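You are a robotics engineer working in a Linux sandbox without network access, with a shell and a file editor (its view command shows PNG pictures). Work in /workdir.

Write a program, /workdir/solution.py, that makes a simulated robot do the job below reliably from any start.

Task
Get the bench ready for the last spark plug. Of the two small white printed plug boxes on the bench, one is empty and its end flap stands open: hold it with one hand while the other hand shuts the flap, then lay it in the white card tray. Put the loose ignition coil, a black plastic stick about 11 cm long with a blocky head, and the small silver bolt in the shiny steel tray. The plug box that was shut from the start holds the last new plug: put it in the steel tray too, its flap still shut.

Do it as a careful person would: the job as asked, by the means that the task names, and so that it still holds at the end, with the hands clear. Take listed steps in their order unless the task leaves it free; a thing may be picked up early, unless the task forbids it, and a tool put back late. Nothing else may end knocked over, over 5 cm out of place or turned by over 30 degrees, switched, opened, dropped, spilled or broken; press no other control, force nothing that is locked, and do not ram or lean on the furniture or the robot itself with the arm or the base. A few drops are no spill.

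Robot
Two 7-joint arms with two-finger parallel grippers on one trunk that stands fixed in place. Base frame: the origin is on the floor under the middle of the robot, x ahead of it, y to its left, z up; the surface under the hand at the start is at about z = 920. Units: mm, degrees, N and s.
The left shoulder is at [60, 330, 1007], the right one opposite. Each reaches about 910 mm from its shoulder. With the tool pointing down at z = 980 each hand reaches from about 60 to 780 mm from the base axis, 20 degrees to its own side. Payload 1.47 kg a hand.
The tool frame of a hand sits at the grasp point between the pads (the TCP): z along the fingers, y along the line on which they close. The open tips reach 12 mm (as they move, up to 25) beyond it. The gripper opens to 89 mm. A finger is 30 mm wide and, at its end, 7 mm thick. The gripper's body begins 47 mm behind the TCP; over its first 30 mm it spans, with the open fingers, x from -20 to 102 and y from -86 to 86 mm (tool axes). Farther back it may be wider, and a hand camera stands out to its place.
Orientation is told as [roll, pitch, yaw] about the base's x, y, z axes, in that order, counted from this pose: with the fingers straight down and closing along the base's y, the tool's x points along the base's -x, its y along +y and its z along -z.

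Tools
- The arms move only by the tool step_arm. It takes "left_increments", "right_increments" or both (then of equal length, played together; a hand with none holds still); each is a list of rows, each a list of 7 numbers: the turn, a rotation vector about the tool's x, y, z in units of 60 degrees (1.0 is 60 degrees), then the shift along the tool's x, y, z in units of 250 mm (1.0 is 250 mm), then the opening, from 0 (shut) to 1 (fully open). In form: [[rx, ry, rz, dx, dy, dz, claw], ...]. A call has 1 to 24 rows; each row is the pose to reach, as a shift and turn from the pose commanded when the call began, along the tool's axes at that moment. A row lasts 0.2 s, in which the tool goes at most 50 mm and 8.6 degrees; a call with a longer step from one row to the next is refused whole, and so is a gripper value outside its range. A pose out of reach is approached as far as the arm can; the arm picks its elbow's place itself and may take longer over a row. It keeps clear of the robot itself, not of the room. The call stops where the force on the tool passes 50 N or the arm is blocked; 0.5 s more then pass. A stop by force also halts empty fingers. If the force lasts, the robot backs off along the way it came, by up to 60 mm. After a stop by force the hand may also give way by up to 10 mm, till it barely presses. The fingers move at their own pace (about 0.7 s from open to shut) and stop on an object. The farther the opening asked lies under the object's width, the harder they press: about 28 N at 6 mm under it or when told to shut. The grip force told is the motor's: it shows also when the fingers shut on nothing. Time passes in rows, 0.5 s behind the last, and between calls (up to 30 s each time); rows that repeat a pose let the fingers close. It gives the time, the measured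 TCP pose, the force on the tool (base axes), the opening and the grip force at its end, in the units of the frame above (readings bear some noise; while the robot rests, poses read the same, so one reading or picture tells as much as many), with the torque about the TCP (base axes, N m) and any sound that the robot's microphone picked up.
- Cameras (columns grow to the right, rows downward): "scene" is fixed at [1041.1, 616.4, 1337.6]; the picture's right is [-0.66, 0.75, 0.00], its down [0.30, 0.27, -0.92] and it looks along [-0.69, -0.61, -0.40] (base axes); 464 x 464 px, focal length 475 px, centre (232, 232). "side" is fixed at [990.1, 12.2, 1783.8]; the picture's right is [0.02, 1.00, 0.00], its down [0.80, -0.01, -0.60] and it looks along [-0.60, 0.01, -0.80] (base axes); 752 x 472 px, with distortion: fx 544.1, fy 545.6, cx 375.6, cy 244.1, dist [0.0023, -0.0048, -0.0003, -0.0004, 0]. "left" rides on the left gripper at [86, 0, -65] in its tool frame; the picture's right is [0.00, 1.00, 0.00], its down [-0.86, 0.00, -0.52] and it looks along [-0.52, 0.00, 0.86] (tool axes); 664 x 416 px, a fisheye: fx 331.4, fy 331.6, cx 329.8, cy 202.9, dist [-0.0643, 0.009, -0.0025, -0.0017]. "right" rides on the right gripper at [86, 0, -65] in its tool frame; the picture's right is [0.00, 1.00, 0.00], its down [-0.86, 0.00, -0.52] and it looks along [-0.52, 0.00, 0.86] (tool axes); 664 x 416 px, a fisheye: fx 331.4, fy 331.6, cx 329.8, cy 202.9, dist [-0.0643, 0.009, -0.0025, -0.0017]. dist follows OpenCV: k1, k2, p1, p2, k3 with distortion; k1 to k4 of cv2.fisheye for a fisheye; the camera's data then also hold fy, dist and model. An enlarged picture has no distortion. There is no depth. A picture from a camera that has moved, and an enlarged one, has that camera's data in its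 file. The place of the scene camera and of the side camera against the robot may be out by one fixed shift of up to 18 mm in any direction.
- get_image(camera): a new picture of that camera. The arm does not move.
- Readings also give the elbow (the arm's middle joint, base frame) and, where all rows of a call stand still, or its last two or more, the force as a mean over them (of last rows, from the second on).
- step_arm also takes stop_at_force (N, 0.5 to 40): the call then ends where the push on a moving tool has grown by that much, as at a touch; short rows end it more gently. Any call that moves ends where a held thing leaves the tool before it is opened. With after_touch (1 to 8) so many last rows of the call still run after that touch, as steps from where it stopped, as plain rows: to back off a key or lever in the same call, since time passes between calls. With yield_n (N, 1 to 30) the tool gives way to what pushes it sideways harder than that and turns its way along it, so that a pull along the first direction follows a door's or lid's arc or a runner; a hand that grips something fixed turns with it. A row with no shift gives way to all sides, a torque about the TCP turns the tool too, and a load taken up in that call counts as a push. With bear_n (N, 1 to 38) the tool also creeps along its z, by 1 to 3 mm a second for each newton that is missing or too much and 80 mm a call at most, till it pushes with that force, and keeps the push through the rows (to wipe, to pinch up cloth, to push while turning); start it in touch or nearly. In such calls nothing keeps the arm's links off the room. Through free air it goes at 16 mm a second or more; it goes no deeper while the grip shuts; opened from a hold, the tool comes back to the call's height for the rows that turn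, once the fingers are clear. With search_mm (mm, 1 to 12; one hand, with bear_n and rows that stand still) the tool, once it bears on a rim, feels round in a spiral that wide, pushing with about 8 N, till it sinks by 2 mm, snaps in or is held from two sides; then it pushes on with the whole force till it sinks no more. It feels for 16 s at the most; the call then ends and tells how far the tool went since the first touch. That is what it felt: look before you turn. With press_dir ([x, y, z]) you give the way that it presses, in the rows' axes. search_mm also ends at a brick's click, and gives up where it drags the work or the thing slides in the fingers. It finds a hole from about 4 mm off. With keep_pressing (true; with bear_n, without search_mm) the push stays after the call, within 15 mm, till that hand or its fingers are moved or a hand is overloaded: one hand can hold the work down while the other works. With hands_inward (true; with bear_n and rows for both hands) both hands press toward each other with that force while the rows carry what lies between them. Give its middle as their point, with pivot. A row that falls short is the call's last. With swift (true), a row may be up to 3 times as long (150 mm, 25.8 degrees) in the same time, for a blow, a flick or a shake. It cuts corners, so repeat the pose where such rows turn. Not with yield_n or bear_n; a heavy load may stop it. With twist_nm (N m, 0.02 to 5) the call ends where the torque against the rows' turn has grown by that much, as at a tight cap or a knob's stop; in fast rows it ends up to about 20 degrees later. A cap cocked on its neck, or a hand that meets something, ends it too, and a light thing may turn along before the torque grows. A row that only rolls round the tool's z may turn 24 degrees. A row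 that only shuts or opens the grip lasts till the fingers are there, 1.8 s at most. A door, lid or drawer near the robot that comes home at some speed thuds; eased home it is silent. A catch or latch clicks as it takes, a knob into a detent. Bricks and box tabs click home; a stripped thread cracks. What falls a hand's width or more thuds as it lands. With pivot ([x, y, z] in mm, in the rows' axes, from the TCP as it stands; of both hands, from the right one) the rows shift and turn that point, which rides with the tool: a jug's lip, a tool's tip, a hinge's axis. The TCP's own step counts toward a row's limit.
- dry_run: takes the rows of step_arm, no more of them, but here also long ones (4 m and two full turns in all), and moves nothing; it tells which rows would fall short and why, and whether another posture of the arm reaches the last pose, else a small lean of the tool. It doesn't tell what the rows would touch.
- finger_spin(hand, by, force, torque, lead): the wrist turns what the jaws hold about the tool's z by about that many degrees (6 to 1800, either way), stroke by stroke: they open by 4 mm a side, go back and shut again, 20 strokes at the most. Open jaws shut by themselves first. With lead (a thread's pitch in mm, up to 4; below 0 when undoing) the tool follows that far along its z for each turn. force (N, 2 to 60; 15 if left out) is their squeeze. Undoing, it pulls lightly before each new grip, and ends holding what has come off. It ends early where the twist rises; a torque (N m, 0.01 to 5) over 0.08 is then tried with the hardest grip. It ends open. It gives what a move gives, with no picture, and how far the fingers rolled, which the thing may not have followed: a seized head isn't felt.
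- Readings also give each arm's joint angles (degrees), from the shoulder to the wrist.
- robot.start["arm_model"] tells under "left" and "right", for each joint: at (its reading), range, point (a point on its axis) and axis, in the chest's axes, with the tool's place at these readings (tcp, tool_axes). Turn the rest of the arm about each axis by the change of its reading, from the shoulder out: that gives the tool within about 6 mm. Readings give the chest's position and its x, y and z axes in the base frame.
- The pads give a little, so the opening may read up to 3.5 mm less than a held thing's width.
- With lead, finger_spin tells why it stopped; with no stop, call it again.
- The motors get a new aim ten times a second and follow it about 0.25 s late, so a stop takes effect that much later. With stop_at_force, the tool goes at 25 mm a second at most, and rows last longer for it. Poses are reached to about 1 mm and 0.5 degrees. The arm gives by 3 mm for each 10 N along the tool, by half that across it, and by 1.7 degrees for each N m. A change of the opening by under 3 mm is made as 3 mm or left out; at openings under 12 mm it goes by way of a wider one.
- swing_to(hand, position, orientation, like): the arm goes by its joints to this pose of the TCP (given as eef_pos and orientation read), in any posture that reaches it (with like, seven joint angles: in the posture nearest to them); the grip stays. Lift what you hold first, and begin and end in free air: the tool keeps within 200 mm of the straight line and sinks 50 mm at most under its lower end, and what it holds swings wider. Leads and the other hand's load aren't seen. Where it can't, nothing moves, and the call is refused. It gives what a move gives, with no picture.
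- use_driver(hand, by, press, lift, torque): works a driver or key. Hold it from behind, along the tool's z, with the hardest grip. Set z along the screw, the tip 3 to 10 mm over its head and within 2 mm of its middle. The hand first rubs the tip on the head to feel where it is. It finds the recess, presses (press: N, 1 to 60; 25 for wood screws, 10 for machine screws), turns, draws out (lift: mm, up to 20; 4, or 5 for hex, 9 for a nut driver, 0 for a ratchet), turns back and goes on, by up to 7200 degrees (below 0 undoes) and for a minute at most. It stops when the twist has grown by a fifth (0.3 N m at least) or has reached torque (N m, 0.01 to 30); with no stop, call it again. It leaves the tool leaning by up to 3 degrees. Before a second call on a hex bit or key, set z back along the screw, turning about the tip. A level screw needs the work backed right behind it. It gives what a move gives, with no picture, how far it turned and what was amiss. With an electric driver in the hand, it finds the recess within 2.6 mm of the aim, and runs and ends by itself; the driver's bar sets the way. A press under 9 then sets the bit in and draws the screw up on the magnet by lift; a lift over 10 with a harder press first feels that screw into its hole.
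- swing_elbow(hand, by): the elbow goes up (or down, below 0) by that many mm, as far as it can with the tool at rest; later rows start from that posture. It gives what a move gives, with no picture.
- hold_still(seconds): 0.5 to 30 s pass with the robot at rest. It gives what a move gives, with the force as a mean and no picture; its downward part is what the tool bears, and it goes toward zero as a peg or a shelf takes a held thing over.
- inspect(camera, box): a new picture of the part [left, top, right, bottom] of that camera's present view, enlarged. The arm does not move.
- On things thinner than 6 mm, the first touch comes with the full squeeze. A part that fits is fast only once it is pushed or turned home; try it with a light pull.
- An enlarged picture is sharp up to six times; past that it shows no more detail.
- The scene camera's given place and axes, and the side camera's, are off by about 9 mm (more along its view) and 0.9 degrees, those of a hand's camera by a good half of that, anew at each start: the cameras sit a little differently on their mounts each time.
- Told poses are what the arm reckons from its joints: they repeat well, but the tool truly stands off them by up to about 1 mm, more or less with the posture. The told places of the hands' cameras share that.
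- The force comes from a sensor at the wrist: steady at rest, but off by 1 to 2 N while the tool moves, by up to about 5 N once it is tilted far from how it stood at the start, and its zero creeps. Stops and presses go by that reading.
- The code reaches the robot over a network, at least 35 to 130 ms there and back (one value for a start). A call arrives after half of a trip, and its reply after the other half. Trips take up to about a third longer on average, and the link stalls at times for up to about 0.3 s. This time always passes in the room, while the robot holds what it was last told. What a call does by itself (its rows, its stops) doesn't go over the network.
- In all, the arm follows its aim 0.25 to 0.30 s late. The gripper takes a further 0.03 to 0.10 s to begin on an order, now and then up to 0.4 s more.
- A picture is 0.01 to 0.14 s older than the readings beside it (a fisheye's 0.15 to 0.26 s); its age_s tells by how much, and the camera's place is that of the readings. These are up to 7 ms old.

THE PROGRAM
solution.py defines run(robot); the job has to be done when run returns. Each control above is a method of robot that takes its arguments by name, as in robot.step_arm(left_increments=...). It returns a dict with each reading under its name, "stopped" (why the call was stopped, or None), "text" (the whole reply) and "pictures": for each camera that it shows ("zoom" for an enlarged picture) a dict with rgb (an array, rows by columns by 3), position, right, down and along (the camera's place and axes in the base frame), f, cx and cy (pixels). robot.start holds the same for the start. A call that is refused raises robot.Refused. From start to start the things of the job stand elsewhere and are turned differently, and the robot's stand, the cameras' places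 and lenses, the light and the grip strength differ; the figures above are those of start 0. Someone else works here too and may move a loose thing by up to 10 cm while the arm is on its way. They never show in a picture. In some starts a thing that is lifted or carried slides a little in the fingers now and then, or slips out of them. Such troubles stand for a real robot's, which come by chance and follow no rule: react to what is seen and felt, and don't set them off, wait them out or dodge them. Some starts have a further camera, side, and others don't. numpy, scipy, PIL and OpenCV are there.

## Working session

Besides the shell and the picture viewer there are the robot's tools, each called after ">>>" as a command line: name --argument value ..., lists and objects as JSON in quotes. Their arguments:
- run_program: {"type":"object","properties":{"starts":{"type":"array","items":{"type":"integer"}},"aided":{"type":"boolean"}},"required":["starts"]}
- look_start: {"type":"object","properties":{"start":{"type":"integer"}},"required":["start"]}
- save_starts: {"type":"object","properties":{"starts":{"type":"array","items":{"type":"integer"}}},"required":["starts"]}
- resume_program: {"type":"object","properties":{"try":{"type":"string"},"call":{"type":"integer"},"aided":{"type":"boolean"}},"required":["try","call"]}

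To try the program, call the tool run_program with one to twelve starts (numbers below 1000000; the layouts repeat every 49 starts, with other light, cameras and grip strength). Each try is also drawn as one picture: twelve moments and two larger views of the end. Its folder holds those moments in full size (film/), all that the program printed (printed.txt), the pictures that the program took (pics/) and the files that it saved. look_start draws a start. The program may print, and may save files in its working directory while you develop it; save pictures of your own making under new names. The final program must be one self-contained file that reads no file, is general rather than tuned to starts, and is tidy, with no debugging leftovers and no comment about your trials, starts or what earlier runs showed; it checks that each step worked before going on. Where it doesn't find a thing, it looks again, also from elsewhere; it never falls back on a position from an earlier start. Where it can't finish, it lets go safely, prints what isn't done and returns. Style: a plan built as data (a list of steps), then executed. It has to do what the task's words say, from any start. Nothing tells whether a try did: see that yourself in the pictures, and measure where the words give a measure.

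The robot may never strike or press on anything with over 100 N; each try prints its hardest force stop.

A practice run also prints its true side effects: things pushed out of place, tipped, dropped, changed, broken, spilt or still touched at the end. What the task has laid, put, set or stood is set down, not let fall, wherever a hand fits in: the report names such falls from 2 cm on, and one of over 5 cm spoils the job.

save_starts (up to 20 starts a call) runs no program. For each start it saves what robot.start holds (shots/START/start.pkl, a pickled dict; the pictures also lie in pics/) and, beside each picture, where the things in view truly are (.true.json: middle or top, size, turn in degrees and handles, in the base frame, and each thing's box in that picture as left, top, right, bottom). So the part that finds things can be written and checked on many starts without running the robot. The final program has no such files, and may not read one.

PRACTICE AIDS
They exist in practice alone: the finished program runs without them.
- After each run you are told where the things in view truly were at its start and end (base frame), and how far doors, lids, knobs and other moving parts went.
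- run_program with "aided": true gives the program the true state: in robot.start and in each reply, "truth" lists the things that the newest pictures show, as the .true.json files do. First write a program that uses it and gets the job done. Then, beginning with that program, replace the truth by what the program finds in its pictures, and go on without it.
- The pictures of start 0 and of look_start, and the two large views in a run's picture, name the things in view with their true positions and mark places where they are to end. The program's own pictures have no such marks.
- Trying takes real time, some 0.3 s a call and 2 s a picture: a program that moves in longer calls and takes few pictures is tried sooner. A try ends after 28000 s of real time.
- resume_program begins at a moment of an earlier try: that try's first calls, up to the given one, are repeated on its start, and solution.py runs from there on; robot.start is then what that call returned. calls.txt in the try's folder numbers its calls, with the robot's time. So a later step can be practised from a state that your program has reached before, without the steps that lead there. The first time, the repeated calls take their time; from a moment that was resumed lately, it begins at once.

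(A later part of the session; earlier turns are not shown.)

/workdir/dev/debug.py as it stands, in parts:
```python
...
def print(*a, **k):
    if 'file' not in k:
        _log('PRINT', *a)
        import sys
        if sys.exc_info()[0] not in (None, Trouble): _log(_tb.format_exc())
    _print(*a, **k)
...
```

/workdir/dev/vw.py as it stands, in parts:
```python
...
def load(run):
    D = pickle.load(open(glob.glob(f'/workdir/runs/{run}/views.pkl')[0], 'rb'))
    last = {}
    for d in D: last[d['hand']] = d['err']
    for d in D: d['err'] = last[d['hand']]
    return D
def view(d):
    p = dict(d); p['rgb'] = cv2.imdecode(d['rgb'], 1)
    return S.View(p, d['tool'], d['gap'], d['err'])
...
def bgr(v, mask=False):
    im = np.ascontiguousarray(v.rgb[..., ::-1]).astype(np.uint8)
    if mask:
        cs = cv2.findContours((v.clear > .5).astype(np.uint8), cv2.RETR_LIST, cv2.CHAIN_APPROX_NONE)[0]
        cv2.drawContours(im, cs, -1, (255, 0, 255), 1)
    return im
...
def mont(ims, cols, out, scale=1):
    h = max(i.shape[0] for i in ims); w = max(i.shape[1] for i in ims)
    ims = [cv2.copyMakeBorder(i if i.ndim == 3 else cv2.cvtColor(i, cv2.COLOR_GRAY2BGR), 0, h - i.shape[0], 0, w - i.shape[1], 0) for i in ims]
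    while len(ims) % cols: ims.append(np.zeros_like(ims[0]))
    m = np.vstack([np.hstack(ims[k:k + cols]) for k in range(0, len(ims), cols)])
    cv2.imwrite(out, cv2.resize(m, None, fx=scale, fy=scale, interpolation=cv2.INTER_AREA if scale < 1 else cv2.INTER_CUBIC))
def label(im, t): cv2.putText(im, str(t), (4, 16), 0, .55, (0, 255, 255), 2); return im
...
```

```bash
cd /workdir && cat src/30_find.py src/40_arm.py
```

```text
# ---------------------------------------------------------------- finding things

@dataclass
class Sighting:
    """A shape fitted to pictures, and how well each kind of evidence bears it out (0 to 1)."""
    shape: Shape
    pose: np.ndarray
    edges: float
    seen: float
    marks: float
    inner: float
    around: float

    @property
    def match(self):
        return self.edges + 0.25 * self.marks

    @property
    def merit(self):
        return self.match - 0.5 * (1 - self.inner) - self.shape.wary * self.around

    @property
    def sure(self):
        return self.merit >= self.shape.least and self.seen > 0.3

    @property
    def fair(self):
        """Whether it would be sure but for what lies close by."""
        return self.merit + 0.8 * self.shape.wary * self.around >= self.shape.least and self.seen > 0.3


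def best_views(views, point, count=4):
    """The views that show the most detail at a point."""
    near = np.r_[[point], point + 25 * X[None], point - 25 * X[None], point + 25 * Y[None], point - 25 * Y[None]]
    merit = [view.detail(point) * view.shows(near).mean() ** 2 for view in views]
    return [views[k] for k in np.argsort(merit)[::-1][:count] if merit[k] > 0.15 * max(merit)]


def edge_pairs(edges, eye, spread):
    """Points just to either side of the edges that can be seen from a place, with a weight for each pair."""
    place, along, first, second, radius = np.split(edges, [3, 6, 9, 12], axis=1)
    ray = unit(eye - place)
    across = unit(np.cross(along, ray))
    across *= np.where(((first + second) * across).sum(1, keepdims=True) < 0, -1, 1)
    facing = ((first * ray).sum(1) > 0.05).astype(int) + ((second * ray).sum(1) > 0.05)
    weight = np.where(second.any(1), np.choose(facing, (0, 1, 0.6)), 1)
    middle, shown = place + radius * across, weight > 0
    return (middle - spread * across)[shown], (middle + spread * across)[shown], weight[shown]


def tones_at(view, poses, points):
    """The tones at points of a thing for each of its possible poses, and whether the view shows them."""
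    pixels = view.pixels(points @ poses[:, :3, :3].transpose(0, 2, 1) + poses[:, None, :3, 3])
    return sample(view.tone, pixels), sample(view.clear, pixels) > 0.99


def edge_evidence(edges, views, poses, spread):
    """For each pose, how clearly the edges show; and the share of them that is in view."""
    total, shown, possible = np.zeros(len(poses)), np.zeros(len(poses)), 1e-9
    middle = poses[len(poses) // 2]
    for view in views:
        grain = np.linalg.norm(view.eye - middle[:3, 3]) / view.focal[0]
        inner, outer, weight = edge_pairs(edges, placed(inverse(middle), view.eye), max(spread, 1.3 * grain))
        (a, shows_a), (b, shows_b) = tones_at(view, poses, inner), tones_at(view, poses, outer)
        contrast = (((a - b) / EDGE_TONE) ** 2).sum(-1) ** 0.75
        weight = weight / grain
        total += (shows_a * shows_b * contrast / (1 + contrast)) @ weight
        shown += (shows_a * shows_b) @ weight
        possible += weight.sum()
    return total / np.maximum(shown, 0.35 * possible), shown / possible


def mark_evidence(shape, views, poses):
    """For each pose, how clearly the shape's print shows where it should."""
    if not shape.marks or not views:
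        return np.zeros(len(poses))
    values = []
    for view in views:
        (ink, shows_ink), (blank, shows_blank) = (tones_at(view, poses, points) for points in shape.marks)
        values.append((np.tanh((ink[..., 0] - blank[..., 0]) / 0.35) * shows_ink * shows_blank).mean(1))
    return np.mean(values, 0)


def colour_evidence(colour, views, pose, points):
    """The share of a thing's points that show a colour."""
    total, weight = 0.0, 1e-9
    for view in views:
        tone, shows = tones_at(view, pose[None], points)
        total += (colour(tone) * shows).sum() * view.detail(pose[:3, 3])
        weight += max(shows.sum(), 0.3 * len(points)) * view.detail(pose[:3, 3])
    return total / weight


def surround_evidence(shape, views, pose):
    """How much there is but wood beyond a shape's outline, at its ends or along its sides; the unseen counts a bit."""
    beside = [view.without(placed(pose, shape.body), 1.0) for view in views]
    shares = [colour_evidence(clutter, beside, pose, points)
              + 0.3 * (1 - np.any([view.shows(placed(pose, points)) for view in views], 0).mean())
              for points in shape.around]
    return np.sqrt(np.mean(np.square(shares)))


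def run_on_evidence(shape, views, pose):
    """How clearly a shape's edges run on beyond one of its ends, as those of a shaft or a tray's wall do."""
    beyond = np.array([pose @ frame(side * shape.length * X) for side in (1, -1)])
    return edge_evidence(shape.edges, views, beyond, 1.2)[0].max() ** 2


def variations(pose, freedoms, spans, counts):
    """Poses on a grid around one; freedoms 0 to 2 are shifts along its axes, 3 to 5 turns about them."""
    steps = np.zeros((int(np.prod(counts)), 6))
    steps[:, freedoms] = list(product(*(np.linspace(-s, s, n) if n > 1 else [0] for s, n in zip(spans, counts))))
    moves = np.tile(np.eye(4), (len(steps), 1, 1))
    moves[:, :3, :3], moves[:, :3, 3] = Rotation.from_rotvec(steps[:, 3:], degrees=True).as_matrix(), steps[:, :3]
    return pose @ moves


LEVEL_FREEDOMS, HELD_FREEDOMS = [0, 1, 5], [0, 2, 4]


def fit(shape, views, pose, spans=(8, 6, 8), freedoms=LEVEL_FREEDOMS, on_wood=True):
    """Moves a shape from a rough pose to where it fits the views best."""
    spans = np.array(spans, float)
    counts = 2 * np.clip(np.ceil(spans / (2, 2, 3)), 2, 7).astype(int) + 1
    for _ in range(4):
        poses = variations(pose, freedoms, spans, counts)
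        steps = 2 * spans / (counts - 1)
        merit = edge_evidence(shape.edges, views, poses, steps[:2].max())[0]
        merit += 0.25 * mark_evidence(shape, views, poses) - 0.001 * np.linalg.norm(poses - pose, axis=(1, 2))
        pose = poses[np.argmax(merit)]
        spans, counts = steps * 0.9, np.array([5, 5, 5])
    return judge(shape, views, pose, on_wood)


def judge(shape, views, pose, on_wood=True):
    edges, seen = edge_evidence(shape.edges, views, pose[None], 1.2)
    return Sighting(shape, pose, edges[0], seen[0], mark_evidence(shape, views, pose[None])[0],
                    colour_evidence(shape.colour, views, pose, shape.inner),
                    run_on_evidence(shape, views, pose) + (surround_evidence(shape, views, pose) if on_wood else 0))


def overview(views, sheet, z, colour):
    """All views merged on a level plane: a colour's share, and edges as vectors of twice their direction."""
    total = np.zeros((sheet.rows, sheet.columns, 3), np.float32)
    weights = np.full((sheet.rows, sheet.columns, 1), 1e-4, np.float32)
    for view in views:
        tone, valid = view.flat(sheet, z, blurred(view.tone, 0.8))
        dy, dx = np.gradient(tone / EDGE_TONE * (2.5 / sheet.cell), axis=(0, 1))
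        xx, yy, xy = (dx * dx).sum(-1), (dy * dy).sum(-1), (dx * dy).sum(-1)
        weight = (valid * view.detail(sheet.points(z)) ** 2)[..., None].astype(np.float32)
        total += weight * np.dstack([colour(tone), (xx - yy) / (1 + xx + yy), 2 * xy / (1 + xx + yy)])
        weights += weight
    return total / weights


def template(shape, yaw, cell):
    """What a shape that is turned by yaw looks like in an overview."""
    size = 2 * int((shape.reach + shape.margin) / cell + 2) + 1
    outline = shape.outline @ turn(Z, yaw)[:2, :2].T / cell + size // 2
    corners = np.round(16 * outline).astype(np.int32)
    body = cv2.fillPoly(np.zeros((size, size), np.uint8), [corners], 1, shift=4)
    ring = (cv2.distanceTransform(1 - body, cv2.DIST_L2, 3) * cell < shape.margin) & (body == 0)
    lines = np.zeros((size, size, 3), np.float32)
    for start, end in zip(corners, np.roll(corners, -1, 0)):
        double = 2 * np.radians(heading(end - start))
        cv2.line(lines, start.tolist(), end.tolist(), (1.0, -np.cos(double), -np.sin(double)), 1, shift=4)
    lines /= lines[..., 0].sum()
    lines[..., 0] = 0.7 * (body / body.sum() - ring / ring.sum())
    return lines


def likely_poses(shape, views, sheet, floor, count):
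    """The rough poses at which an overview looks most like the shape, each with its score."""
    layers = cv2.split(overview(views, sheet, floor + shape.rest + shape.level, shape.colour))
    yaws = np.arange(0, 360 if shape.two_ended else 180, 7.5 if shape.reach > 30 else 15)
    best, best_yaw = np.full(layers[0].shape, -1, np.float32), np.zeros(layers[0].shape)
    for yaw in yaws:
        kernels = cv2.split(template(shape, yaw, sheet.cell))
        score = sum(cv2.filter2D(a, -1, b, borderType=cv2.BORDER_CONSTANT) for a, b in zip(layers, kernels))
        best_yaw[score > best] = yaw
        best = np.maximum(best, score)
    for _ in range(count):
        _, score, _, (column, row) = cv2.minMaxLoc(best)
        if score < 0.3:
            break
        pose = lying(*sheet.point(column, row, floor + shape.rest), best_yaw[row, column])
        yield score, pose
        outline = sheet.cells(placed(pose, np.c_[shape.outline, 0 * shape.outline[:, 0]])).astype(np.int32)
        cv2.fillPoly(best, [outline], -1)
        cv2.polylines(best, [outline], True, -1, int(8 / sheet.cell))


def search(shapes, views, sheet, count, allowed, floor=BENCH):
    """Sightings on a sheet of a thing that has one of these shapes, the best first."""
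    first, on_wood, candidates, sightings = shapes[0], floor == BENCH, [], []
    for score, pose in likely_poses(first, views, sheet, floor, int(count * (300 / first.reach))):
        near = best_views(views, pose[:3, 3])
        if near and allowed(pose):
            candidates.append((score - first.wary * judge(first, near, pose, on_wood).around, pose, near))
    turns, spans = (0, 180) if first.two_ended else (0,), (22, 5, 7) if first in BOXES else (8, 6, 8)
    for _, pose, near in sorted(candidates, key=lambda candidate: -candidate[0])[:count]:
        fits = [fit(shape, near, pose @ first.middle @ lying(0, 0, 0, yaw) @ inverse(shape.middle), spans,
                    on_wood=on_wood) for shape, yaw in product(shapes, turns)]
        sightings.append(max(fits, key=lambda sighting: sighting.merit))
    return sorted(sightings, key=lambda sighting: -sighting.merit)


def flap_evidence(views, pose, angles=(FLAP_OPEN,)):
    """How clearly a box's flap shows at the likeliest of these angles."""
    views = [view.without(placed(pose, SHUT_BOX.body), 0.5) for view in views]
    return max(np.sqrt(edge_evidence(np.array(flap_edges(angle)), views, pose[None], 1.5)[0][0]
                       * colour_evidence(plain, views, pose, flap_face(angle))) for angle in angles)


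def mouth_evidence(view, pose):
    """How clearly a box's flap end shows as a hole, much darker than the card of its top."""
    end, top = block((50.5, 50.5), (-7, 7), (-7, 7)), block((10, 48), (-10, 10), (12.5, 12.5))
    end, top = (tones_at(view, pose[None], points)[0][..., 1] for points in (end, top))
    return ramp(np.percentile(top, 75) - np.median(end), 0.8, 2.0)


def bench_outline(views):
    """The outline of the wooden top, in cells of the work area."""
    wood = overview(views, WORK_AREA, BENCH, lambda tone: 1 - clutter(tone))[..., 0] > 0.5
    wood = cv2.morphologyEx(wood.astype(np.uint8), cv2.MORPH_OPEN, np.ones((11, 11), np.uint8))
    patches = cv2.findContours(wood, cv2.RETR_EXTERNAL, cv2.CHAIN_APPROX_SIMPLE)[0]
    if not patches:
        raise Trouble("the bench's top is not to be seen")
    return cv2.convexHull(max(patches, key=cv2.contourArea))


@dataclass
class Room:
    """How far each cell of a sheet lies from the nearest thing in the way; negative within it."""
    sheet: Sheet
    distances: np.ndarray

    @classmethod
    def seen(cls, views, sheet):
        layers = overview(views, sheet, BENCH + 10, clutter)
        taken = ((layers[..., 0] > 0.5) | (np.linalg.norm(layers[..., 1:], axis=-1) > 0.15)).astype(np.uint8)
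        taken = cv2.morphologyEx(taken, cv2.MORPH_CLOSE, np.ones((int(12 / sheet.cell) | 1,) * 2, np.uint8))
        taken = cv2.morphologyEx(taken, cv2.MORPH_OPEN, np.ones((3, 3), np.uint8))
        outside, inside = (np.minimum(cv2.distanceTransform(m, cv2.DIST_L2, 5), 99) for m in (1 - taken, taken))
        return cls(sheet, (outside - inside) * sheet.cell)

    def at(self, points):
        return sample(self.distances.astype(np.float32), self.sheet.cells(points))


# ---------------------------------------------------------------- the arms

FULL_GAP = 89.0
CARRY_HEIGHT = BENCH + 45
LOOKOUT_HEIGHT = BENCH + 150
WRIST_BEHIND, WRIST_ASIDE, STRETCH = 247.0, 76.0, 638.0


def hovering(pose, gap, load=np.empty((0, 3)), way=None):
    """A pose, drawn back along the fingers or along a way till the hand and a load's points are at carrying height."""
    way = pose[:3, 2] if way is None else way
    lowest = placed(pose, np.r_[hand_points(gap), load])[:, 2].min()
    return shifted(pose, way * (CARRY_HEIGHT - lowest) / way[2])


class Link:
    """The robot's controls, and the newest of each reading."""

    def __init__(self, robot):
        self.robot, self.readings, self.clicks = robot, robot.start, 0

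    def call(self, control, **arguments):
        try:
            reply = getattr(self.robot, control)(**arguments)
        except self.robot.Refused as refusal:
            raise Trouble(f"the robot refused {control} ({refusal})") from None
        self.readings = {**self.readings, **reply}
        self.clicks += "click" in str(reply.get("heard"))
        return reply


class Arm:
    """One arm: its geometry, its moves, its camera and what it holds."""

    def __init__(self, link, name):
        self.link, self.name, self.side = link, name, 1 if name == "left" else -1
        model = link.readings["arm_model"][name]
        chest = frame(link.readings["chest position"], np.array(link.readings["chest axes"]).T)
        self.zero = np.array(model["at"])
        self.limits = np.array(model["range"])
        self.points = placed(chest, model["point"])
        self.axes = unit(np.array(model["axis"]) @ chest[:3, :3].T)
        self.tool = chest @ frame(model["tcp"], Rotation.from_matrix(np.transpose(model["tool_axes"])).as_matrix())
        self.shoulder = self.points[0]
        self.rest = frame((330, 500 * self.side, BENCH + 300), facing(30 * self.side))
        self.mount_error = np.eye(4)
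        self.asked = FULL_GAP
        self.load = self.held = self.released = None
        self.trusted = False

    def read(self, name):
        return self.link.readings[f"{self.name}_{name}"]

    @property
    def pose(self):
        axes = Rotation.from_euler("xyz", self.read("orientation"), degrees=True).as_matrix() @ facing(180)
        return frame(self.read("eef_pos"), axes)

    def outward(self, point):
        return unit((point - self.shoulder) * (1, 1, 0))

    def overreach(self, pose):
        """By how much the wrist would be too far from the shoulder."""
        outward, along = self.outward(pose[:3, 3]), pose[:3, 2]
        wrist = pose[:3, 3] - WRIST_BEHIND * along - WRIST_ASIDE * unit(outward - along * (outward @ along))
        return np.linalg.norm(wrist - self.shoulder) - STRETCH

    def forward(self, joints):
        """The tool's pose at these joint angles, and a point and the axis of each joint."""
        moved, points, axes = np.eye(4), [], []
        for point, axis, angle in zip(self.points, self.axes, joints - self.zero):
            points.append(placed(moved, point))
            axes.append(moved[:3, :3] @ axis)
            spin = turn(axis, angle)
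            moved = moved @ frame(point - spin @ point, spin)
        return moved @ self.tool, np.array(points), np.array(axes)

    def posture(self, pose):
        """Joint angles well within their ranges that reach a pose with the elbow up, or None."""
        if self.overreach(pose) > 0:
            return None
        joints = np.array([heading(self.outward(pose[:3, 3])) * self.axes[0, 2], 10, 0, 80, 0, 80, 0])
        now, _, axes = self.forward(joints)
        joints[6] = axes[6, 2] * (heading(pose[:3, 0]) - heading(now[:3, 0]))
        untwist = np.array([0, 0, 0.03, 0, 0.015, 0, 0]) ** 2
        for _ in range(40):
            now, points, axes = self.forward(joints)
            error = np.r_[pose[:3, 3] - now[:3, 3], 5 * rotvec(pose[:3, :3] @ now[:3, :3].T)]
            slopes = np.r_[np.radians(np.cross(axes, now[:3, 3] - points)).T, 5 * axes.T]
            damping = np.diag(untwist + 1e-3 + 5e-5 * min(error @ error, 1e4))
            step = np.linalg.solve(slopes.T @ slopes + damping, slopes.T @ error - untwist * joints)
            joints = joints + step * min(1, 20 / np.abs(step).max())
            if np.linalg.norm(error) < 0.3:
                break
        joints[6] = (joints[6] + 180) % 360 - 180
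        within = (joints > self.limits[:, 0] + 12) & (joints < self.limits[:, 1] - 12)
        return joints if np.linalg.norm(error) < 1 and within.all() and abs(joints[2]) < 40 else None

    def required_posture(self, pose):
        joints = self.posture(pose)
        if joints is None:
            raise Trouble(f"the {self.name} hand cannot reach {pose[:3, 3].round()}")
        return joints

    def strain(self, pose):
        """A cost that grows near the ends of the arm's reach and of the wrist's turn."""
        joints = self.posture(pose)
        if joints is None:
            return np.inf
        return 6 * ramp(abs(joints[6]), 110, 165) + 2 * ramp(self.overreach(pose), -15, 0) + 0.005 * abs(joints[6])

    def lookout(self, point, axes, height=LOOKOUT_HEIGHT):
        """A pose that points at a place from a height, as near to these axes as the arm can take."""
        tangent = np.cross(self.outward(point), Z)
        for yaw, tilt in product((0, 15, -15, 45, -45, 180), range(0, 50, 5)):
            turned = turn(tangent, tilt) @ turn(Z, yaw) @ axes
            pose = frame(point + turned[:, 2] * (height - point[2]) / turned[2, 2], turned)
            if turned[2, 2] < -0.5 and self.posture(pose) is not None:
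                return pose
        raise Trouble(f"the {self.name} hand cannot look at {point.round()}")

    def load_points(self):
        return placed(self.held, self.load.shape.body) if self.load else np.empty((0, 3))

    def above(self, pose, way=None):
        """Where the hand, as it is now, hovers over a pose."""
        return hovering(pose, self.load.width if self.load else round(self.asked), self.load_points(), way)

    def play(self, path, gaps=None, feel=None):
        """Moves through poses; with feel, only till the push on the tool grows by that much. Tells if it touched."""
        gaps = np.broadcast_to(self.asked if gaps is None else gaps, len(path))
        guard = {"stop_at_force": feel} if feel else {}
        for first in range(0, len(path), 20):
            base = inverse(self.pose)
            rows = [np.r_[rotvec((base @ pose)[:3, :3]) / 60, (base @ pose)[:3, 3] / 250, gap / FULL_GAP].tolist()
                    for pose, gap in zip(path[first:first + 20], gaps[first:])]
            stopped = self.link.call("step_arm", **{f"{self.name}_increments": rows}, **guard)["stopped"]
            self.asked = float(gaps[first + len(rows) - 1])
            self.check_load()
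            if stopped and not feel:
                raise Trouble(f"the {self.name} arm stopped ({stopped})")
            if stopped:
                return True
        return False

    def glide(self, pose, gap=None, stride=40.0):
        self.play(line(self.pose, pose, stride), gap)
        self.check_arrival(pose)

    def set_gap(self, gap):
        if gap != self.asked:
            self.play([self.pose], gap)

    def carry(self, goal):
        """Goes to a pose no lower than the carrying height, turning the way round that the wrist allows."""
        if difference(self.pose, goal) < 25:
            return self.glide(goal)
        start, joints = self.pose, self.required_posture(goal)
        yaws = [heading(self.forward(on_way)[0][:3, 0]) for on_way in np.linspace(self.read("joint angles"), joints, 9)]
        yaw = np.diff(np.unwrap(yaws, period=360)).sum()
        unturned = frame(goal[:3, 3], turn(Z, -yaw) @ goal[:3, :3])
        count = int(max(np.linalg.norm(goal[:3, 3] - start[:3, 3]) / 30, (abs(yaw) + angle_between(start, unturned)) / 7))
        outline, path = np.r_[hand_points(round(self.asked)), self.load_points()], [start]
        for share in np.arange(1, count + 1) / (count + 1):
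            pose = between(start, unturned, share)
            pose[:3, :3] = turn(Z, share * yaw) @ pose[:3, :3]
            pose[2, 3] += max(CARRY_HEIGHT - placed(pose, outline)[:, 2].min(), 0)
            pose[:3, 3] -= 1.1 * max(self.overreach(pose), 0) * self.outward(pose[:3, 3])
            path += line(path[-1], pose, 45)
        self.play(path[1:] + line(path[-1], goal, 45))
        self.check_arrival(goal)

    def rise(self):
        """Draws the hand back along its fingers, and up to where it can swing freely."""
        pose = self.pose
        if pose[2, 3] < LOOKOUT_HEIGHT - 15:
            hover = max(self.above(pose), pose, key=lambda p: p[2, 3])
            below = hover[:3, 3] + hover[:3, 2] * (BENCH + 12 - hover[2, 3]) / hover[2, 2]
            self.play(line(pose, hover, 20) + line(hover, self.lookout(below, hover[:3, :3])))

    def swing(self, goal):
        """Takes the empty hand through free air to a pose, and the arm into its best posture there."""
        if difference(self.pose, goal) < 3:
            return
        self.rise()
        joints = self.required_posture(goal)
        angles = Rotation.from_matrix(goal[:3, :3] @ facing(180)).as_euler("xyz", degrees=True)
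        try:
            self.link.call("swing_to", hand=self.name, position=goal[:3, 3].tolist(), orientation=angles.tolist(),
                           like=joints.tolist())
        except Trouble:
            self.carry(goal)
        self.check_arrival(goal)

    def park(self):
        self.swing(self.rest)

    def view(self):
        """The newest picture of this hand's camera."""
        return View(self.link.readings["pictures"][self.name], self.pose, self.read("finger_gap"), self.mount_error)

    def look(self):
        self.link.call("hold_still", seconds=0.5)
        self.link.call("get_image", camera=self.name)
        self.check_load()
        return self.view()

    def check_arrival(self, goal):
        if difference(self.pose, goal) > 12:
            raise Trouble(f"the {self.name} hand fell short of {goal[:3, 3].round()}")

    def check_load(self):
        """Notices when the fingers have shut on nothing."""
        if self.load and self.read("finger_gap") < self.asked + 1.5:
            self.let_go()
            raise Trouble(f"the {self.released.name} is not between the fingers")

    def let_go(self):
        """Notes that the load should now lie under where it was held."""
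        self.load.pose = levelled(self.pose @ self.held, BENCH + self.load.shape.rest)
        self.released, self.load, self.held = self.load, None, None
```

```bash
cd /workdir && cat src/50_plan.py src/70_run.py; cat dev/vw.py; cat dev/sub.py; ls runs | tail -30
```

```text
# ---------------------------------------------------------------- choosing grasps and places

TIP_CLEARANCE = 2.0
RELEASE_PLAY = 6.0
TALLEST = BENCH + 33
TRAY_FLOOR = 3.5


@dataclass(eq=False)
class Thing:
    """Something of the job, and what is known of it.

    It is `width` wide at its `holds` (places along it, the best first) and is gripped with the opening `squeeze`.
    In a tray, the point `anchor` on its axis is best put at `berth` (x, y and yaw), or at a mirror image of that.
    `detour` is the cost of laying it on the bench to take it anew. A tray's floor ends `wall` inside its outline.
    """
    name: str
    shapes: tuple
    width: float = 0.0
    squeeze: float = 0.0
    holds: tuple = ()
    anchor: float = 0.0
    berth: tuple = (0.0, 0.0, 0.0)
    detour: float = 13.0
    wall: float = 0.0
    shape: Shape = None
    pose: np.ndarray = None
    confirmed: bool = False
    contents: list = field(default_factory=list)

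    def depth(self, points):
        """How far inside its outline points of the base frame lie."""
        return self.shape.depth(placed(inverse(self.pose), points))

    @property
    def body(self):
        return placed(self.pose, self.shape.body)

    def floor_room(self, points, but=None):
        """How far points lie from a tray's walls and from the things in it."""
        return np.min([self.depth(points) - self.wall]
                      + [-thing.depth(points) for thing in self.contents if thing is not but], 0)


@dataclass(eq=False)
class Grasp:
    """A way to take a thing. Lean stays in the hold; roll and skew only serve to get at the thing."""
    thing: Thing
    along: float
    flip: float
    lean: float
    roll: float
    skew: float
    play: float
    arm: Arm = None

    @property
    def opening(self):
        skew = np.radians(abs(self.skew))
        return round((self.thing.width + 30 * np.sin(skew)) / np.cos(skew) + self.play)

    def pose(self, gap):
        """The tool's pose at an opening: pointing at the hold, with the finger tips just clear of the ground."""
        axes = self.thing.pose[:3, :3] @ turn(Z, self.skew) @ turn(X, self.roll) @ facing(self.flip, self.lean)
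        lowest = (hand_points(gap)[hand_points(gap)[:, 2] > 0] @ axes[2]).min()
        back = (TIP_CLEARANCE - self.thing.shape.rest - lowest) / axes[2, 2]
        return frame(placed(self.thing.pose, self.along * X) + back * axes[:, 2], axes)

    def held(self):
        """The thing's pose in the tool frame, once the fingers have squared it up."""
        hold = placed(inverse(self.pose(self.thing.width)), placed(self.thing.pose, self.along * X))
        return frame(hold, facing(self.flip, self.lean).T) @ frame(-self.along * X)

    def hover(self):
        return hovering(self.pose(self.opening), self.opening)

    def awkwardness(self):
        return (1.5 * self.thing.holds.index(self.along) + 0.15 * abs(self.lean) + 0.3 * abs(self.roll)
                + 0.012 * self.roll ** 2 + 0.25 * abs(self.skew) + 0.6 * (16 - self.play))

    def crowding(self, room):
        """A cost for how near the hand comes to other things, to the bench and to wider parts of this thing."""
        thing = self.thing
        hand = placed(self.pose(self.opening), hand_points(self.opening))
        shut = placed(inverse(self.held()), hand_points(thing.width))
        if hand[:, 2].min() < BENCH or thing.shape.depth(shut[shut[:, 2] < thing.shape.top]).max() > 1.5:
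            return np.inf
        body = placed(self.pose(thing.width) @ self.held(), thing.shape.body) if self.skew else hand[:0]
        return 3.0 * max(6 - room.at(np.r_[hand[hand[:, 2] < TALLEST], body]).min(), 0)


def best_grasp(arms, thing, room, onward):
    """The grasp that costs least, together with what `onward` asks for going on from its hold."""
    options = [Grasp(thing, *choice) for choice in product(
        thing.holds, (0, 180), (0, 10, 20, 30, -10), (0, 8, -8, 16, -16, 24, -24), (0, 20, -20, 40, -40), (16, 9))]
    best, least, onward_costs = None, np.inf, {}
    for grasp in sorted(options, key=Grasp.awkwardness):
        if grasp.awkwardness() >= least:
            break
        crowding = None
        for arm in arms:
            grasp.arm = arm
            hover, hold = grasp.hover(), (arm, grasp.along, grasp.flip, grasp.lean)
            if arm.overreach(hover) > 0 or grasp.awkwardness() + onward_costs.get(hold, 0) >= least:
                continue
            if hold not in onward_costs:
                onward_costs[hold] = min(onward(arm, grasp.held()), thing.detour + 0.05 * abs(grasp.along))
            crowding = grasp.crowding(room) if crowding is None else crowding
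            way = difference(arm.pose, hover)
            cost = grasp.awkwardness() + onward_costs[hold] + crowding + min(0.1 * way, 2) + 0.003 * way
            if cost < least and (cost := cost + arm.strain(hover)) < least:
                best, least = copy(grasp), cost
    if best is None:
        raise Trouble(f"no hand can take the {thing.name} where it lies")
    return best


class Site:
    """The places at which a thing could be laid on a floor, each with a cost, and the room around them."""

    def __init__(self, thing, floor, room, spots, yaws, dislike, wanted):
        self.thing, self.floor, self.room, self.wanted = thing, floor, room, wanted
        self.choices = []
        for yaw in yaws:
            turned = lying(0, 0, thing.shape.rest, yaw)
            costs = dislike(spots, yaw) + self.crowding(spots, placed(turned, thing.shape.body[::2]))
            kept = np.argsort(costs)[:300]
            self.choices.append((turned, spots[kept], costs[kept]))
        self.least = min(costs[0] for _, _, costs in self.choices)

    @classmethod
    def in_tray(cls, thing, tray):
        """Things go to their berths, mirrored so as to match the first thing that was put in."""
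        sheet = Sheet.around((0, 0), tray.shape.reach + 40, 1.5)
        points = sheet.points(0.0)
        room = Room(sheet, tray.floor_room(placed(tray.pose, points), thing))
        mirrors = list(product((1, -1), (1, -1)))
        for first in tray.contents[:1]:
            mirrors = [np.sign(placed(inverse(tray.pose) @ first.pose, first.anchor * X)[:2] * first.berth[:2])]

        def dislike(spots, yaw):
            anchors = (spots + thing.anchor * turn(Z, yaw)[:, 0])[:, None, :2]
            return (0.5 * np.linalg.norm(anchors - np.multiply(mirrors, thing.berth[:2]), axis=-1).min(1)
                    + 5 * abs(np.sin(np.radians(yaw - thing.berth[2]))))

        spots = points.reshape(-1, 3)
        return cls(thing, shifted(tray.pose, TRAY_FLOOR * Z), room, spots[tray.shape.depth(spots) > 12],
                   range(0, 360, 90), dislike, 5.0)

    @classmethod
    def on_bench(cls, thing, room, giver, taker, shunned):
        """Free places that both arms reach with ease, near the giver's hand and with the thing's end to the taker."""
        spots = block((300, 650), (-500, 500), (0, 0), 12)
        for arm in (giver, taker):
            spots = spots[np.abs(np.linalg.norm((spots - arm.shoulder)[:, :2], axis=1) - 450) < 170]
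        for pose in shunned:
            spots = spots[np.linalg.norm((spots - pose[:3, 3])[:, :2], axis=1) > 80]

        def dislike(spots, yaw):
            return (0.01 * np.linalg.norm((spots - giver.pose[:3, 3])[:, :2], axis=1)
                    + 2 * (1 + taker.outward(spots) @ turn(Z, yaw)[:, 0]))

        return cls(thing, frame(BENCH * Z), room, spots, range(0, 360, 30), dislike, 22.0)

    def crowding(self, spots, points, allowance=0.0):
        shortfall = np.maximum(self.wanted - allowance - self.room.at(spots[:, None] + points).min(1), 0)
        return (5 * shortfall + 4 * shortfall ** 2) / self.wanted ** 1.5 * 2

    def best(self, arm, held):
        """The cost and the tool's pose of the best place for an arm that holds the thing this way."""
        gap, options = self.thing.width, []
        for turned, spots, costs in self.choices:
            hand = placed(turned @ inverse(held), hand_points(gap))
            low = hand[hand[:, 2] < max(TALLEST - BENCH, hand[:, 2].min() + 5)]
            costs = costs - self.least + self.crowding(spots, low, 2.0)
            options.append((costs.min(), self.floor @ shifted(turned, spots[costs.argmin()]) @ inverse(held)))
        best, least = None, np.inf
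        for cost, pose in sorted(options, key=lambda option: option[0]):
            hover = hovering(pose, gap, placed(held, self.thing.shape.body), Z)
            cost += min(0.03 * angle_between(arm.pose, hover), 1.5) if arm.load else 0
            if cost < least and (cost := cost + 2 * arm.strain(hover)) < least:
                best, least = pose, cost
        return least, best


def flap_work_pose(arm, held):
    """Where an arm holds a box for the other hand to shut its flap: midway, with the flap end raised a little."""
    pose = lying(470, 35 * arm.side, 0, -90 * arm.side) @ frame(axes=turn(Y, -15)) @ inverse(held)
    return hovering(pose, BOX_WIDTH, placed(held, SHUT_BOX.body), Z)


def frees_flap(held):
    """Whether a hold keeps the hand and its camera well away from a box's flap end."""
    hand = placed(inverse(held), hand_points(BOX_WIDTH))
    return held[0, 0] < 0 and (hand[:, 0] - 0.3 * hand[:, 2]).max() < 24


def finger_edge_at(point, yaw=0.0, lean=-30.0):
    """The pose, in a box's frame, that has the edge of the shut finger tips at a point."""
    return frame(point, facing(yaw, lean)) @ frame((15, 0, -tip_reach(0)))


def flap_watch_pose(holder):
    """Where, in a held box's frame, the other hand's camera sees the flap end from the side."""
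    return finger_edge_at(HINGE + (40, 20 * holder.side, 45), 60 * holder.side, -20)


def clear_flap_work_pose(holder, pusher, room):
    """The holder's pose for the flap, shifted to over bare bench as far as both arms allow; None if they do not."""
    midway, shifts = flap_work_pose(holder, holder.held), block((-60, 120), (-180, 180), (0, 0), 20)
    clearances = room.at(shifts[:, None] + placed(midway @ holder.held, OPEN_BOX.body)).min(1)
    for shift in shifts[np.argsort(np.maximum(40 - clearances, 0) + 0.1 * np.linalg.norm(shifts, axis=1))]:
        work = shifted(midway, shift)
        pushes = [work @ holder.held @ pose for pose in (flap_watch_pose(holder), finger_edge_at(HINGE - 20 * Z))]
        if holder.posture(work) is not None and all(pusher.strain(pose) < 4 for pose in pushes):
            return work
    return None


# ---------------------------------------------------------------- the plan

@dataclass(frozen=True)
class Step:
    """A skill, the goal that it is to reach, and the things that both concern."""
    words: str
    skill: callable
    goal: callable
    names: tuple = ()

    def things(self, job):
        return [job.bench.things[name] for name in self.names]

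    def is_done(self, job):
        return self.goal(job, *self.things(job))

    def attempt(self, job):
        try:
            job.recover(*self.things(job))
            if not self.is_done(job):
                self.skill(job, *self.things(job))
        except (Trouble, ValueError, LookupError, cv2.error) as trouble:
            print(f"Trying to {self.words}: {trouble}.")


PLAN = [
    Step("look over the bench", Job.survey, Job.has_surveyed),
    Step("shut the flap of the empty box", Job.shut_flap, Job.flap_is_shut, ("empty box", "card tray")),
    Step("lay the empty box in the card tray", Job.put, Job.lies_in, ("empty box", "card tray")),
    Step("put the coil in the steel tray", Job.put, Job.lies_in, ("coil", "steel tray")),
    Step("put the bolt in the steel tray", Job.put, Job.lies_in, ("bolt", "steel tray")),
    Step("put the full box in the steel tray", Job.put, Job.lies_in, ("full box", "steel tray")),
    Step("look into the trays once more", Job.review, Job.has_reviewed, ("steel tray", "card tray")),
    Step("take the hands clear", Job.clear_hands, Job.hands_are_clear),
]
ATTEMPTS = 8


def run(robot):
    """Always works at the first step whose goal is not reached, so a step that comes undone is done again."""
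    job, attempts = Job(robot), Counter()
    while step := next((step for step in PLAN if attempts[step] < ATTEMPTS and not step.is_done(job)), None):
        attempts[step] += 1
        step.attempt(job)
    undone = [step.words for step in PLAN if not step.is_done(job)]
    print("Not done: " + "; ".join(undone) + "." if undone else "The bench is ready.")
"""helpers to load the views of a run"""
import pickle, glob, sys, cv2, numpy as np
src = ''.join(open(f).read() for f in sorted(glob.glob('/workdir/src/*.py')))
import types
S = types.ModuleType('S'); sys.modules['S'] = S
exec(compile(src, 'src', 'exec'), S.__dict__)
np.set_printoptions(precision=2, suppress=True, linewidth=200)
def load(run):
    D = pickle.load(open(glob.glob(f'/workdir/runs/{run}/views.pkl')[0], 'rb'))
    last = {}
    for d in D: last[d['hand']] = d['err']
    for d in D: d['err'] = last[d['hand']]
    return D
def view(d):
    p = dict(d); p['rgb'] = cv2.imdecode(d['rgb'], 1)
    return S.View(p, d['tool'], d['gap'], d['err'])
def at(D, n): return [d for d in D if d['n'] == n][-1]
def bgr(v, mask=False):
    im = np.ascontiguousarray(v.rgb[..., ::-1]).astype(np.uint8)
    if mask:
        cs = cv2.findContours((v.clear > .5).astype(np.uint8), cv2.RETR_LIST, cv2.CHAIN_APPROX_NONE)[0]
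        cv2.drawContours(im, cs, -1, (255, 0, 255), 1)
    return im
def dots(im, v, pts, c=(0, 0, 255), r=1):
    for u in v.pixels(pts): cv2.circle(im, (int(round(u[0])), int(round(u[1]))), r, c, -1) if r else im.__setitem__((int(np.clip(u[1],0,im.shape[0]-1)), int(np.clip(u[0],0,im.shape[1]-1))), c)
def mont(ims, cols, out, scale=1):
    h = max(i.shape[0] for i in ims); w = max(i.shape[1] for i in ims)
    ims = [cv2.copyMakeBorder(i if i.ndim == 3 else cv2.cvtColor(i, cv2.COLOR_GRAY2BGR), 0, h - i.shape[0], 0, w - i.shape[1], 0) for i in ims]
    while len(ims) % cols: ims.append(np.zeros_like(ims[0]))
    m = np.vstack([np.hstack(ims[k:k + cols]) for k in range(0, len(ims), cols)])
    cv2.imwrite(out, cv2.resize(m, None, fx=scale, fy=scale, interpolation=cv2.INTER_AREA if scale < 1 else cv2.INTER_CUBIC))
def label(im, t): cv2.putText(im, str(t), (4, 16), 0, .55, (0, 255, 255), 2); return im
if __name__ == '__main__':
    ims = []
    for a in sys.argv[2:]:
        run, ns = a.split(':'); D = load(run)
        for n in ns.split(','): ims.append(label(bgr(view(at(D, int(n))), True), f'{run}:{n}'))
    mont(ims, int(sys.argv[1]), '/tmp/m.png')
def sub(p, old, new):
    p='/workdir/src/'+[f for f in __import__('os').listdir('/workdir/src') if f.startswith(p)][0] if p[0].isdigit() else p
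    s=open(p).read(); assert s.count(old)==1, (p, old, s.count(old)); open(p,'w').write(s.replace(old,new))
def part(p, a, b):
    p='/workdir/src/'+[f for f in __import__('os').listdir('/workdir/src') if f.startswith(p)][0] if p[0].isdigit() else p
    s=open(p).read(); i=s.index(a); return s[i:s.index(b,i)] if b else s[i:]
010_start0
011_start0
012_start0
013_start0
014_start11
014_start22
014_start32
014_start4
014_start46
014_start8
015_start22
015_start8
016_start102
016_start103
016_start104
016_start105
016_start107
016_start108
016_start109
016_start111
016_start112
016_start113
016_start114
016_start115
017_start116
017_start117
017_start118
017_start119
017_start121
017_start122
```

```bash
cd /workdir && dev/L 017_start118 0 200 | head -70; ls runs/017_start118
```

```text
[  0   0] ===== look over the bench
[ 16  26.5] mount [ 1.4 -3.4  0.8] [-0.7 -0.2  0.4] 3.5s
[ 32  53.4] mount [ 2.1 -1.5 -7.9] [ 0.7 -0.2 -0.1] 3.4s
[ 32  53.4] identify steel tray NOT SEEN true [417, 303, 932] y46.0 t0 [[0.39, 0.22, 0.1, 0.09, -0.07]] 2.3s
[ 32  53.4] identify card tray M0.63* e0.65 m0.00 in1.00 ar0.08 seen1.00 (405.3,-160.1,920.0 h58) true [405, -161, 935] y-122.0 t0 [[0.63, 0.13, 0.06, 0.02, -0.01]] 2.0s
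[ 32  53.4] flap 0.11 [(130, [725, -332, 945]), (0, [700, -201, 945])]
[ 32  53.4] flap 0.80 [(130, [725, -332, 945]), (0, [700, -201, 945])]
[ 32  53.4] identify empty box M0.66* e0.60 m0.44 in0.97 ar0.08 seen0.90 (675.6,-318.4,932.5 h-15) true [676, -319, 932] y-15.0 t0 [[0.68, 0.66, 0.24, 0.11, 0.03]] 6.1s
[ 32  53.4] flap 0.11 [(130, [725, -332, 945]), (0, [700, -201, 945])]
[ 32  53.4] identify full box M0.68* e0.60 m0.58 in0.97 ar0.13 seen1.00 (700,-149.9,932.5 h-90) true [700, -150, 932] y-90.0 t0 [[0.68, 0.24, 0.06, 0.03, -0.07]] 5.6s
[ 32  53.4] identify coil M0.65* e0.68 m0.43 in0.73 ar0.02 seen0.99 (749.2,338.4,932.0 h100) true [757, 339, 932] y-82.0 t89 [[0.65, 0.45, 0.41, 0.32, 0.31]] 4.1s
[ 32  53.4] identify bolt M0.46* e0.69 m0.00 in0.68 ar0.05 seen1.00 (888.2,-477,924.5 h168) true [355, 154, 925] y-90.0 t81 [[0.46, 0.3, -0.03, -0.11, -0.23]] 2.2s
[ 32  53.4] ===== shut the flap of the empty box
[ 32  53.4] grasp empty box right along -28 flip 180 lean -10 roll 0 skew 0 open 41 crowd 0.0 onward 0.8 0.4s
[ 35  88.1] spot empty box M0.85* e0.70 m0.87 in0.92 ar0.08 seen1.00 (675.5,-318.2,932.5 h-15) true [676, -319, 932] y-15.0 t0 [[0.84, 0.42, 0.3]]  0.6s
[ 35  88.1] grasp empty box right along -28 flip 180 lean -10 roll 0 skew 0 open 41 crowd 0.0 onward 0.8 0.3s
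[ 38  91.6] spot empty box M0.93* e0.78 m0.83 in0.92 ar0.03 seen1.00 (675.6,-318,932.5 h-15) true [676, -319, 932] y-15.0 t0 [[0.93, 0.44, 0.36]]  0.6s
[ 48 114.3] held empty box nominal 0.42 (449.3,5.1,990.2 h90 pitch15 roll0) fit 0.77 M0.28  e0.67 m0.41 in0.07 ar0.05 seen0.48 (449.3,4.1,987.1 h90 pitch15 roll0) TAKEN true [449, 6, 990] y90.0 t15
[ 55 131.2] mouth 0.00 [(-0, [450, 48, 1013]), (-0, [450, 49, 1013])]
[ 55 131.2] ===== lay the empty box in the card tray
[ 57 136.3] INJECT empty box rim2 depth 2 (403.1,-82.6,983.2 h170 pitch7 roll0)
[ 59 137.9] REFUSED step_arm the robot refused step_arm (row 1 steps farther than a row can; nothing moved)
[ 59 137.9] PRINT Trying to lay the empty box in the card tray: the robot refused step_arm (row 1 steps farther than a row can; nothing moved).
[ 59 137.9] ===== lay the empty box in the card tray
[ 62 142.1] spot card tray NOT SEEN true [433, -225, 935] y-123.0 t0 [[0.29, 0.08]]  0.3s
[ 62 142.1] PRINT Trying to lay the empty box in the card tray: the card tray is not where it was.
[ 62 142.1] ===== lay the empty box in the card tray
[ 62 142.1] ASIDE empty box
[ 62 142.1] set_down empty box tool (349.6,-69.9,951.6 h60 pitch-10 roll0) thing (335,-95.2,932.5 h-120)
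[ 70 155.6] spot empty box M0.98* e0.84 m0.87 in0.89 ar0.04 seen1.00 (321.5,-118.5,932.5 h-120) true [321, -119, 932] y-120.0 t0 [[0.98, 0.27, 0.11]]  0.5s
[ 72 157.2] spot card tray NOT SEEN true [433, -225, 935] y-123.0 t0 [[0.28]]  0.3s
[ 75 159.9] spot card tray M0.66* e0.68 m0.00 in1.00 ar0.07 seen1.00 (432.5,-226,920.0 h57) true [433, -225, 935] y-123.0 t0 [[0.66, -0.09, -0.12]]  0.3s
[ 75 159.9] grasp empty box right along -28 flip 180 lean 0 roll 0 skew 0 open 41 crowd 0.0 onward 0.4 0.3s
[ 78 163.5] spot empty box M0.98* e0.82 m0.96 in0.88 ar0.04 seen1.00 (321.6,-118.5,932.5 h-120) true [321, -119, 932] y-120.0 t0 [[0.98, 0.1, 0.05]]  0.4s
[ 78 163.5] grasp empty box right along -28 flip 180 lean 0 roll 0 skew 0 open 41 crowd 0.0 onward 0.4 0.2s
[ 81 166.6] spot empty box M0.97* e0.88 m0.96 in0.77 ar0.08 seen1.00 (321.6,-119,932.5 h-120) true [321, -119, 932] y-120.0 t0 [[0.97, 0.19, 0.07]]  0.5s
[ 88 177.5] spot card tray M0.56* e0.71 m0.00 in0.82 ar0.23 seen0.60 (432.6,-226.5,920.0 h57) true [433, -225, 935] y-123.0 t0 [[0.56, 0.13]]  0.2s
[ 88 177.5] set_down empty box tool (447.9,-203.1,950.4 h57) thing (432.6,-226.5,936.0 h-123)
[ 95 189.3] spot card tray M0.70* e0.73 m0.00 in0.98 ar0.07 seen1.00 (433,-225.8,920.0 h57) true [433, -225, 935] y-123.0 t0 [[0.7, -0, -0.12]] ['empty box'] 0.3s
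[ 95 189.3] spot empty box M0.71* e0.58 m0.86 in0.85 ar0.02 seen1.00 (433.9,-226.2,936.0 h-123) true [432, -228, 936] y-124.0 t0 [[-0.34]]  0.3s
[ 95 189.3] ===== put the coil in the steel tray
[128 237.2] identify steel tray NOT SEEN true [417, 303, 932] y46.0 t0 [[0.21, 0.11, 0.05, 0.03, -0.04]] 2.1s
[128 237.2] PRINT Trying to put the coil in the steel tray: the steel tray is not to be seen on the bench.
[128 237.2] ===== put the coil in the steel tray
[160 287.3] identify steel tray NOT SEEN true [417, 303, 932] y46.0 t0 [[0.18, 0.11]] 1.8s
[160 287.3] PRINT Trying to put the coil in the steel tray: the steel tray is not to be seen on the bench.
[160 287.3] ===== put the coil in the steel tray
[192 339.7] identify steel tray NOT SEEN true [417, 303, 932] y46.0 t0 [[0.28, 0.1]] 1.8s
[192 339.7] PRINT Trying to put the coil in the steel tray: the steel tray is not to be seen on the bench.
[192 339.7] ===== put the coil in the steel tray
calls.txt
film
film.png
log.txt
pics
printed.txt
solution.py
views.pkl
```

```bash
cd /workdir && cat runs/017_start118/printed.txt | tail -8; python3 - <<'E'
import sys; sys.path.insert(0,'dev')
from vw import *
D=load('017_start118')
print([(d['n'],d['hand']) for d in D[:14]])
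ims=[label(bgr(view(d),True),d['n']) for d in D[2:8]]
mont(ims,2,'/tmp/m.png')
E
```

```text
Trying to look into the trays once more: the steel tray is not to be seen on the bench.
Trying to look into the trays once more: the steel tray is not to be seen on the bench.
Trying to look into the trays once more: the steel tray is not to be seen on the bench.
Trying to look into the trays once more: the steel tray is not to be seen on the bench.
Trying to look into the trays once more: the steel tray is not to be seen on the bench.
Trying to look into the trays once more: the steel tray is not to be seen on the bench.
Trying to look into the trays once more: the steel tray is not to be seen on the bench.
Not done: put the coil in the steel tray; put the bolt in the steel tray; put the full box in the steel tray; look into the trays once more.
[(0, 'right'), (0, 'left'), (4, 'left'), (7, 'left'), (10, 'left'), (13, 'left'), (16, 'left'), (20, 'right'), (23, 'right'), (26, 'right'), (29, 'right'), (32, 'right'), (35, 'right'), (38, 'right')]
```

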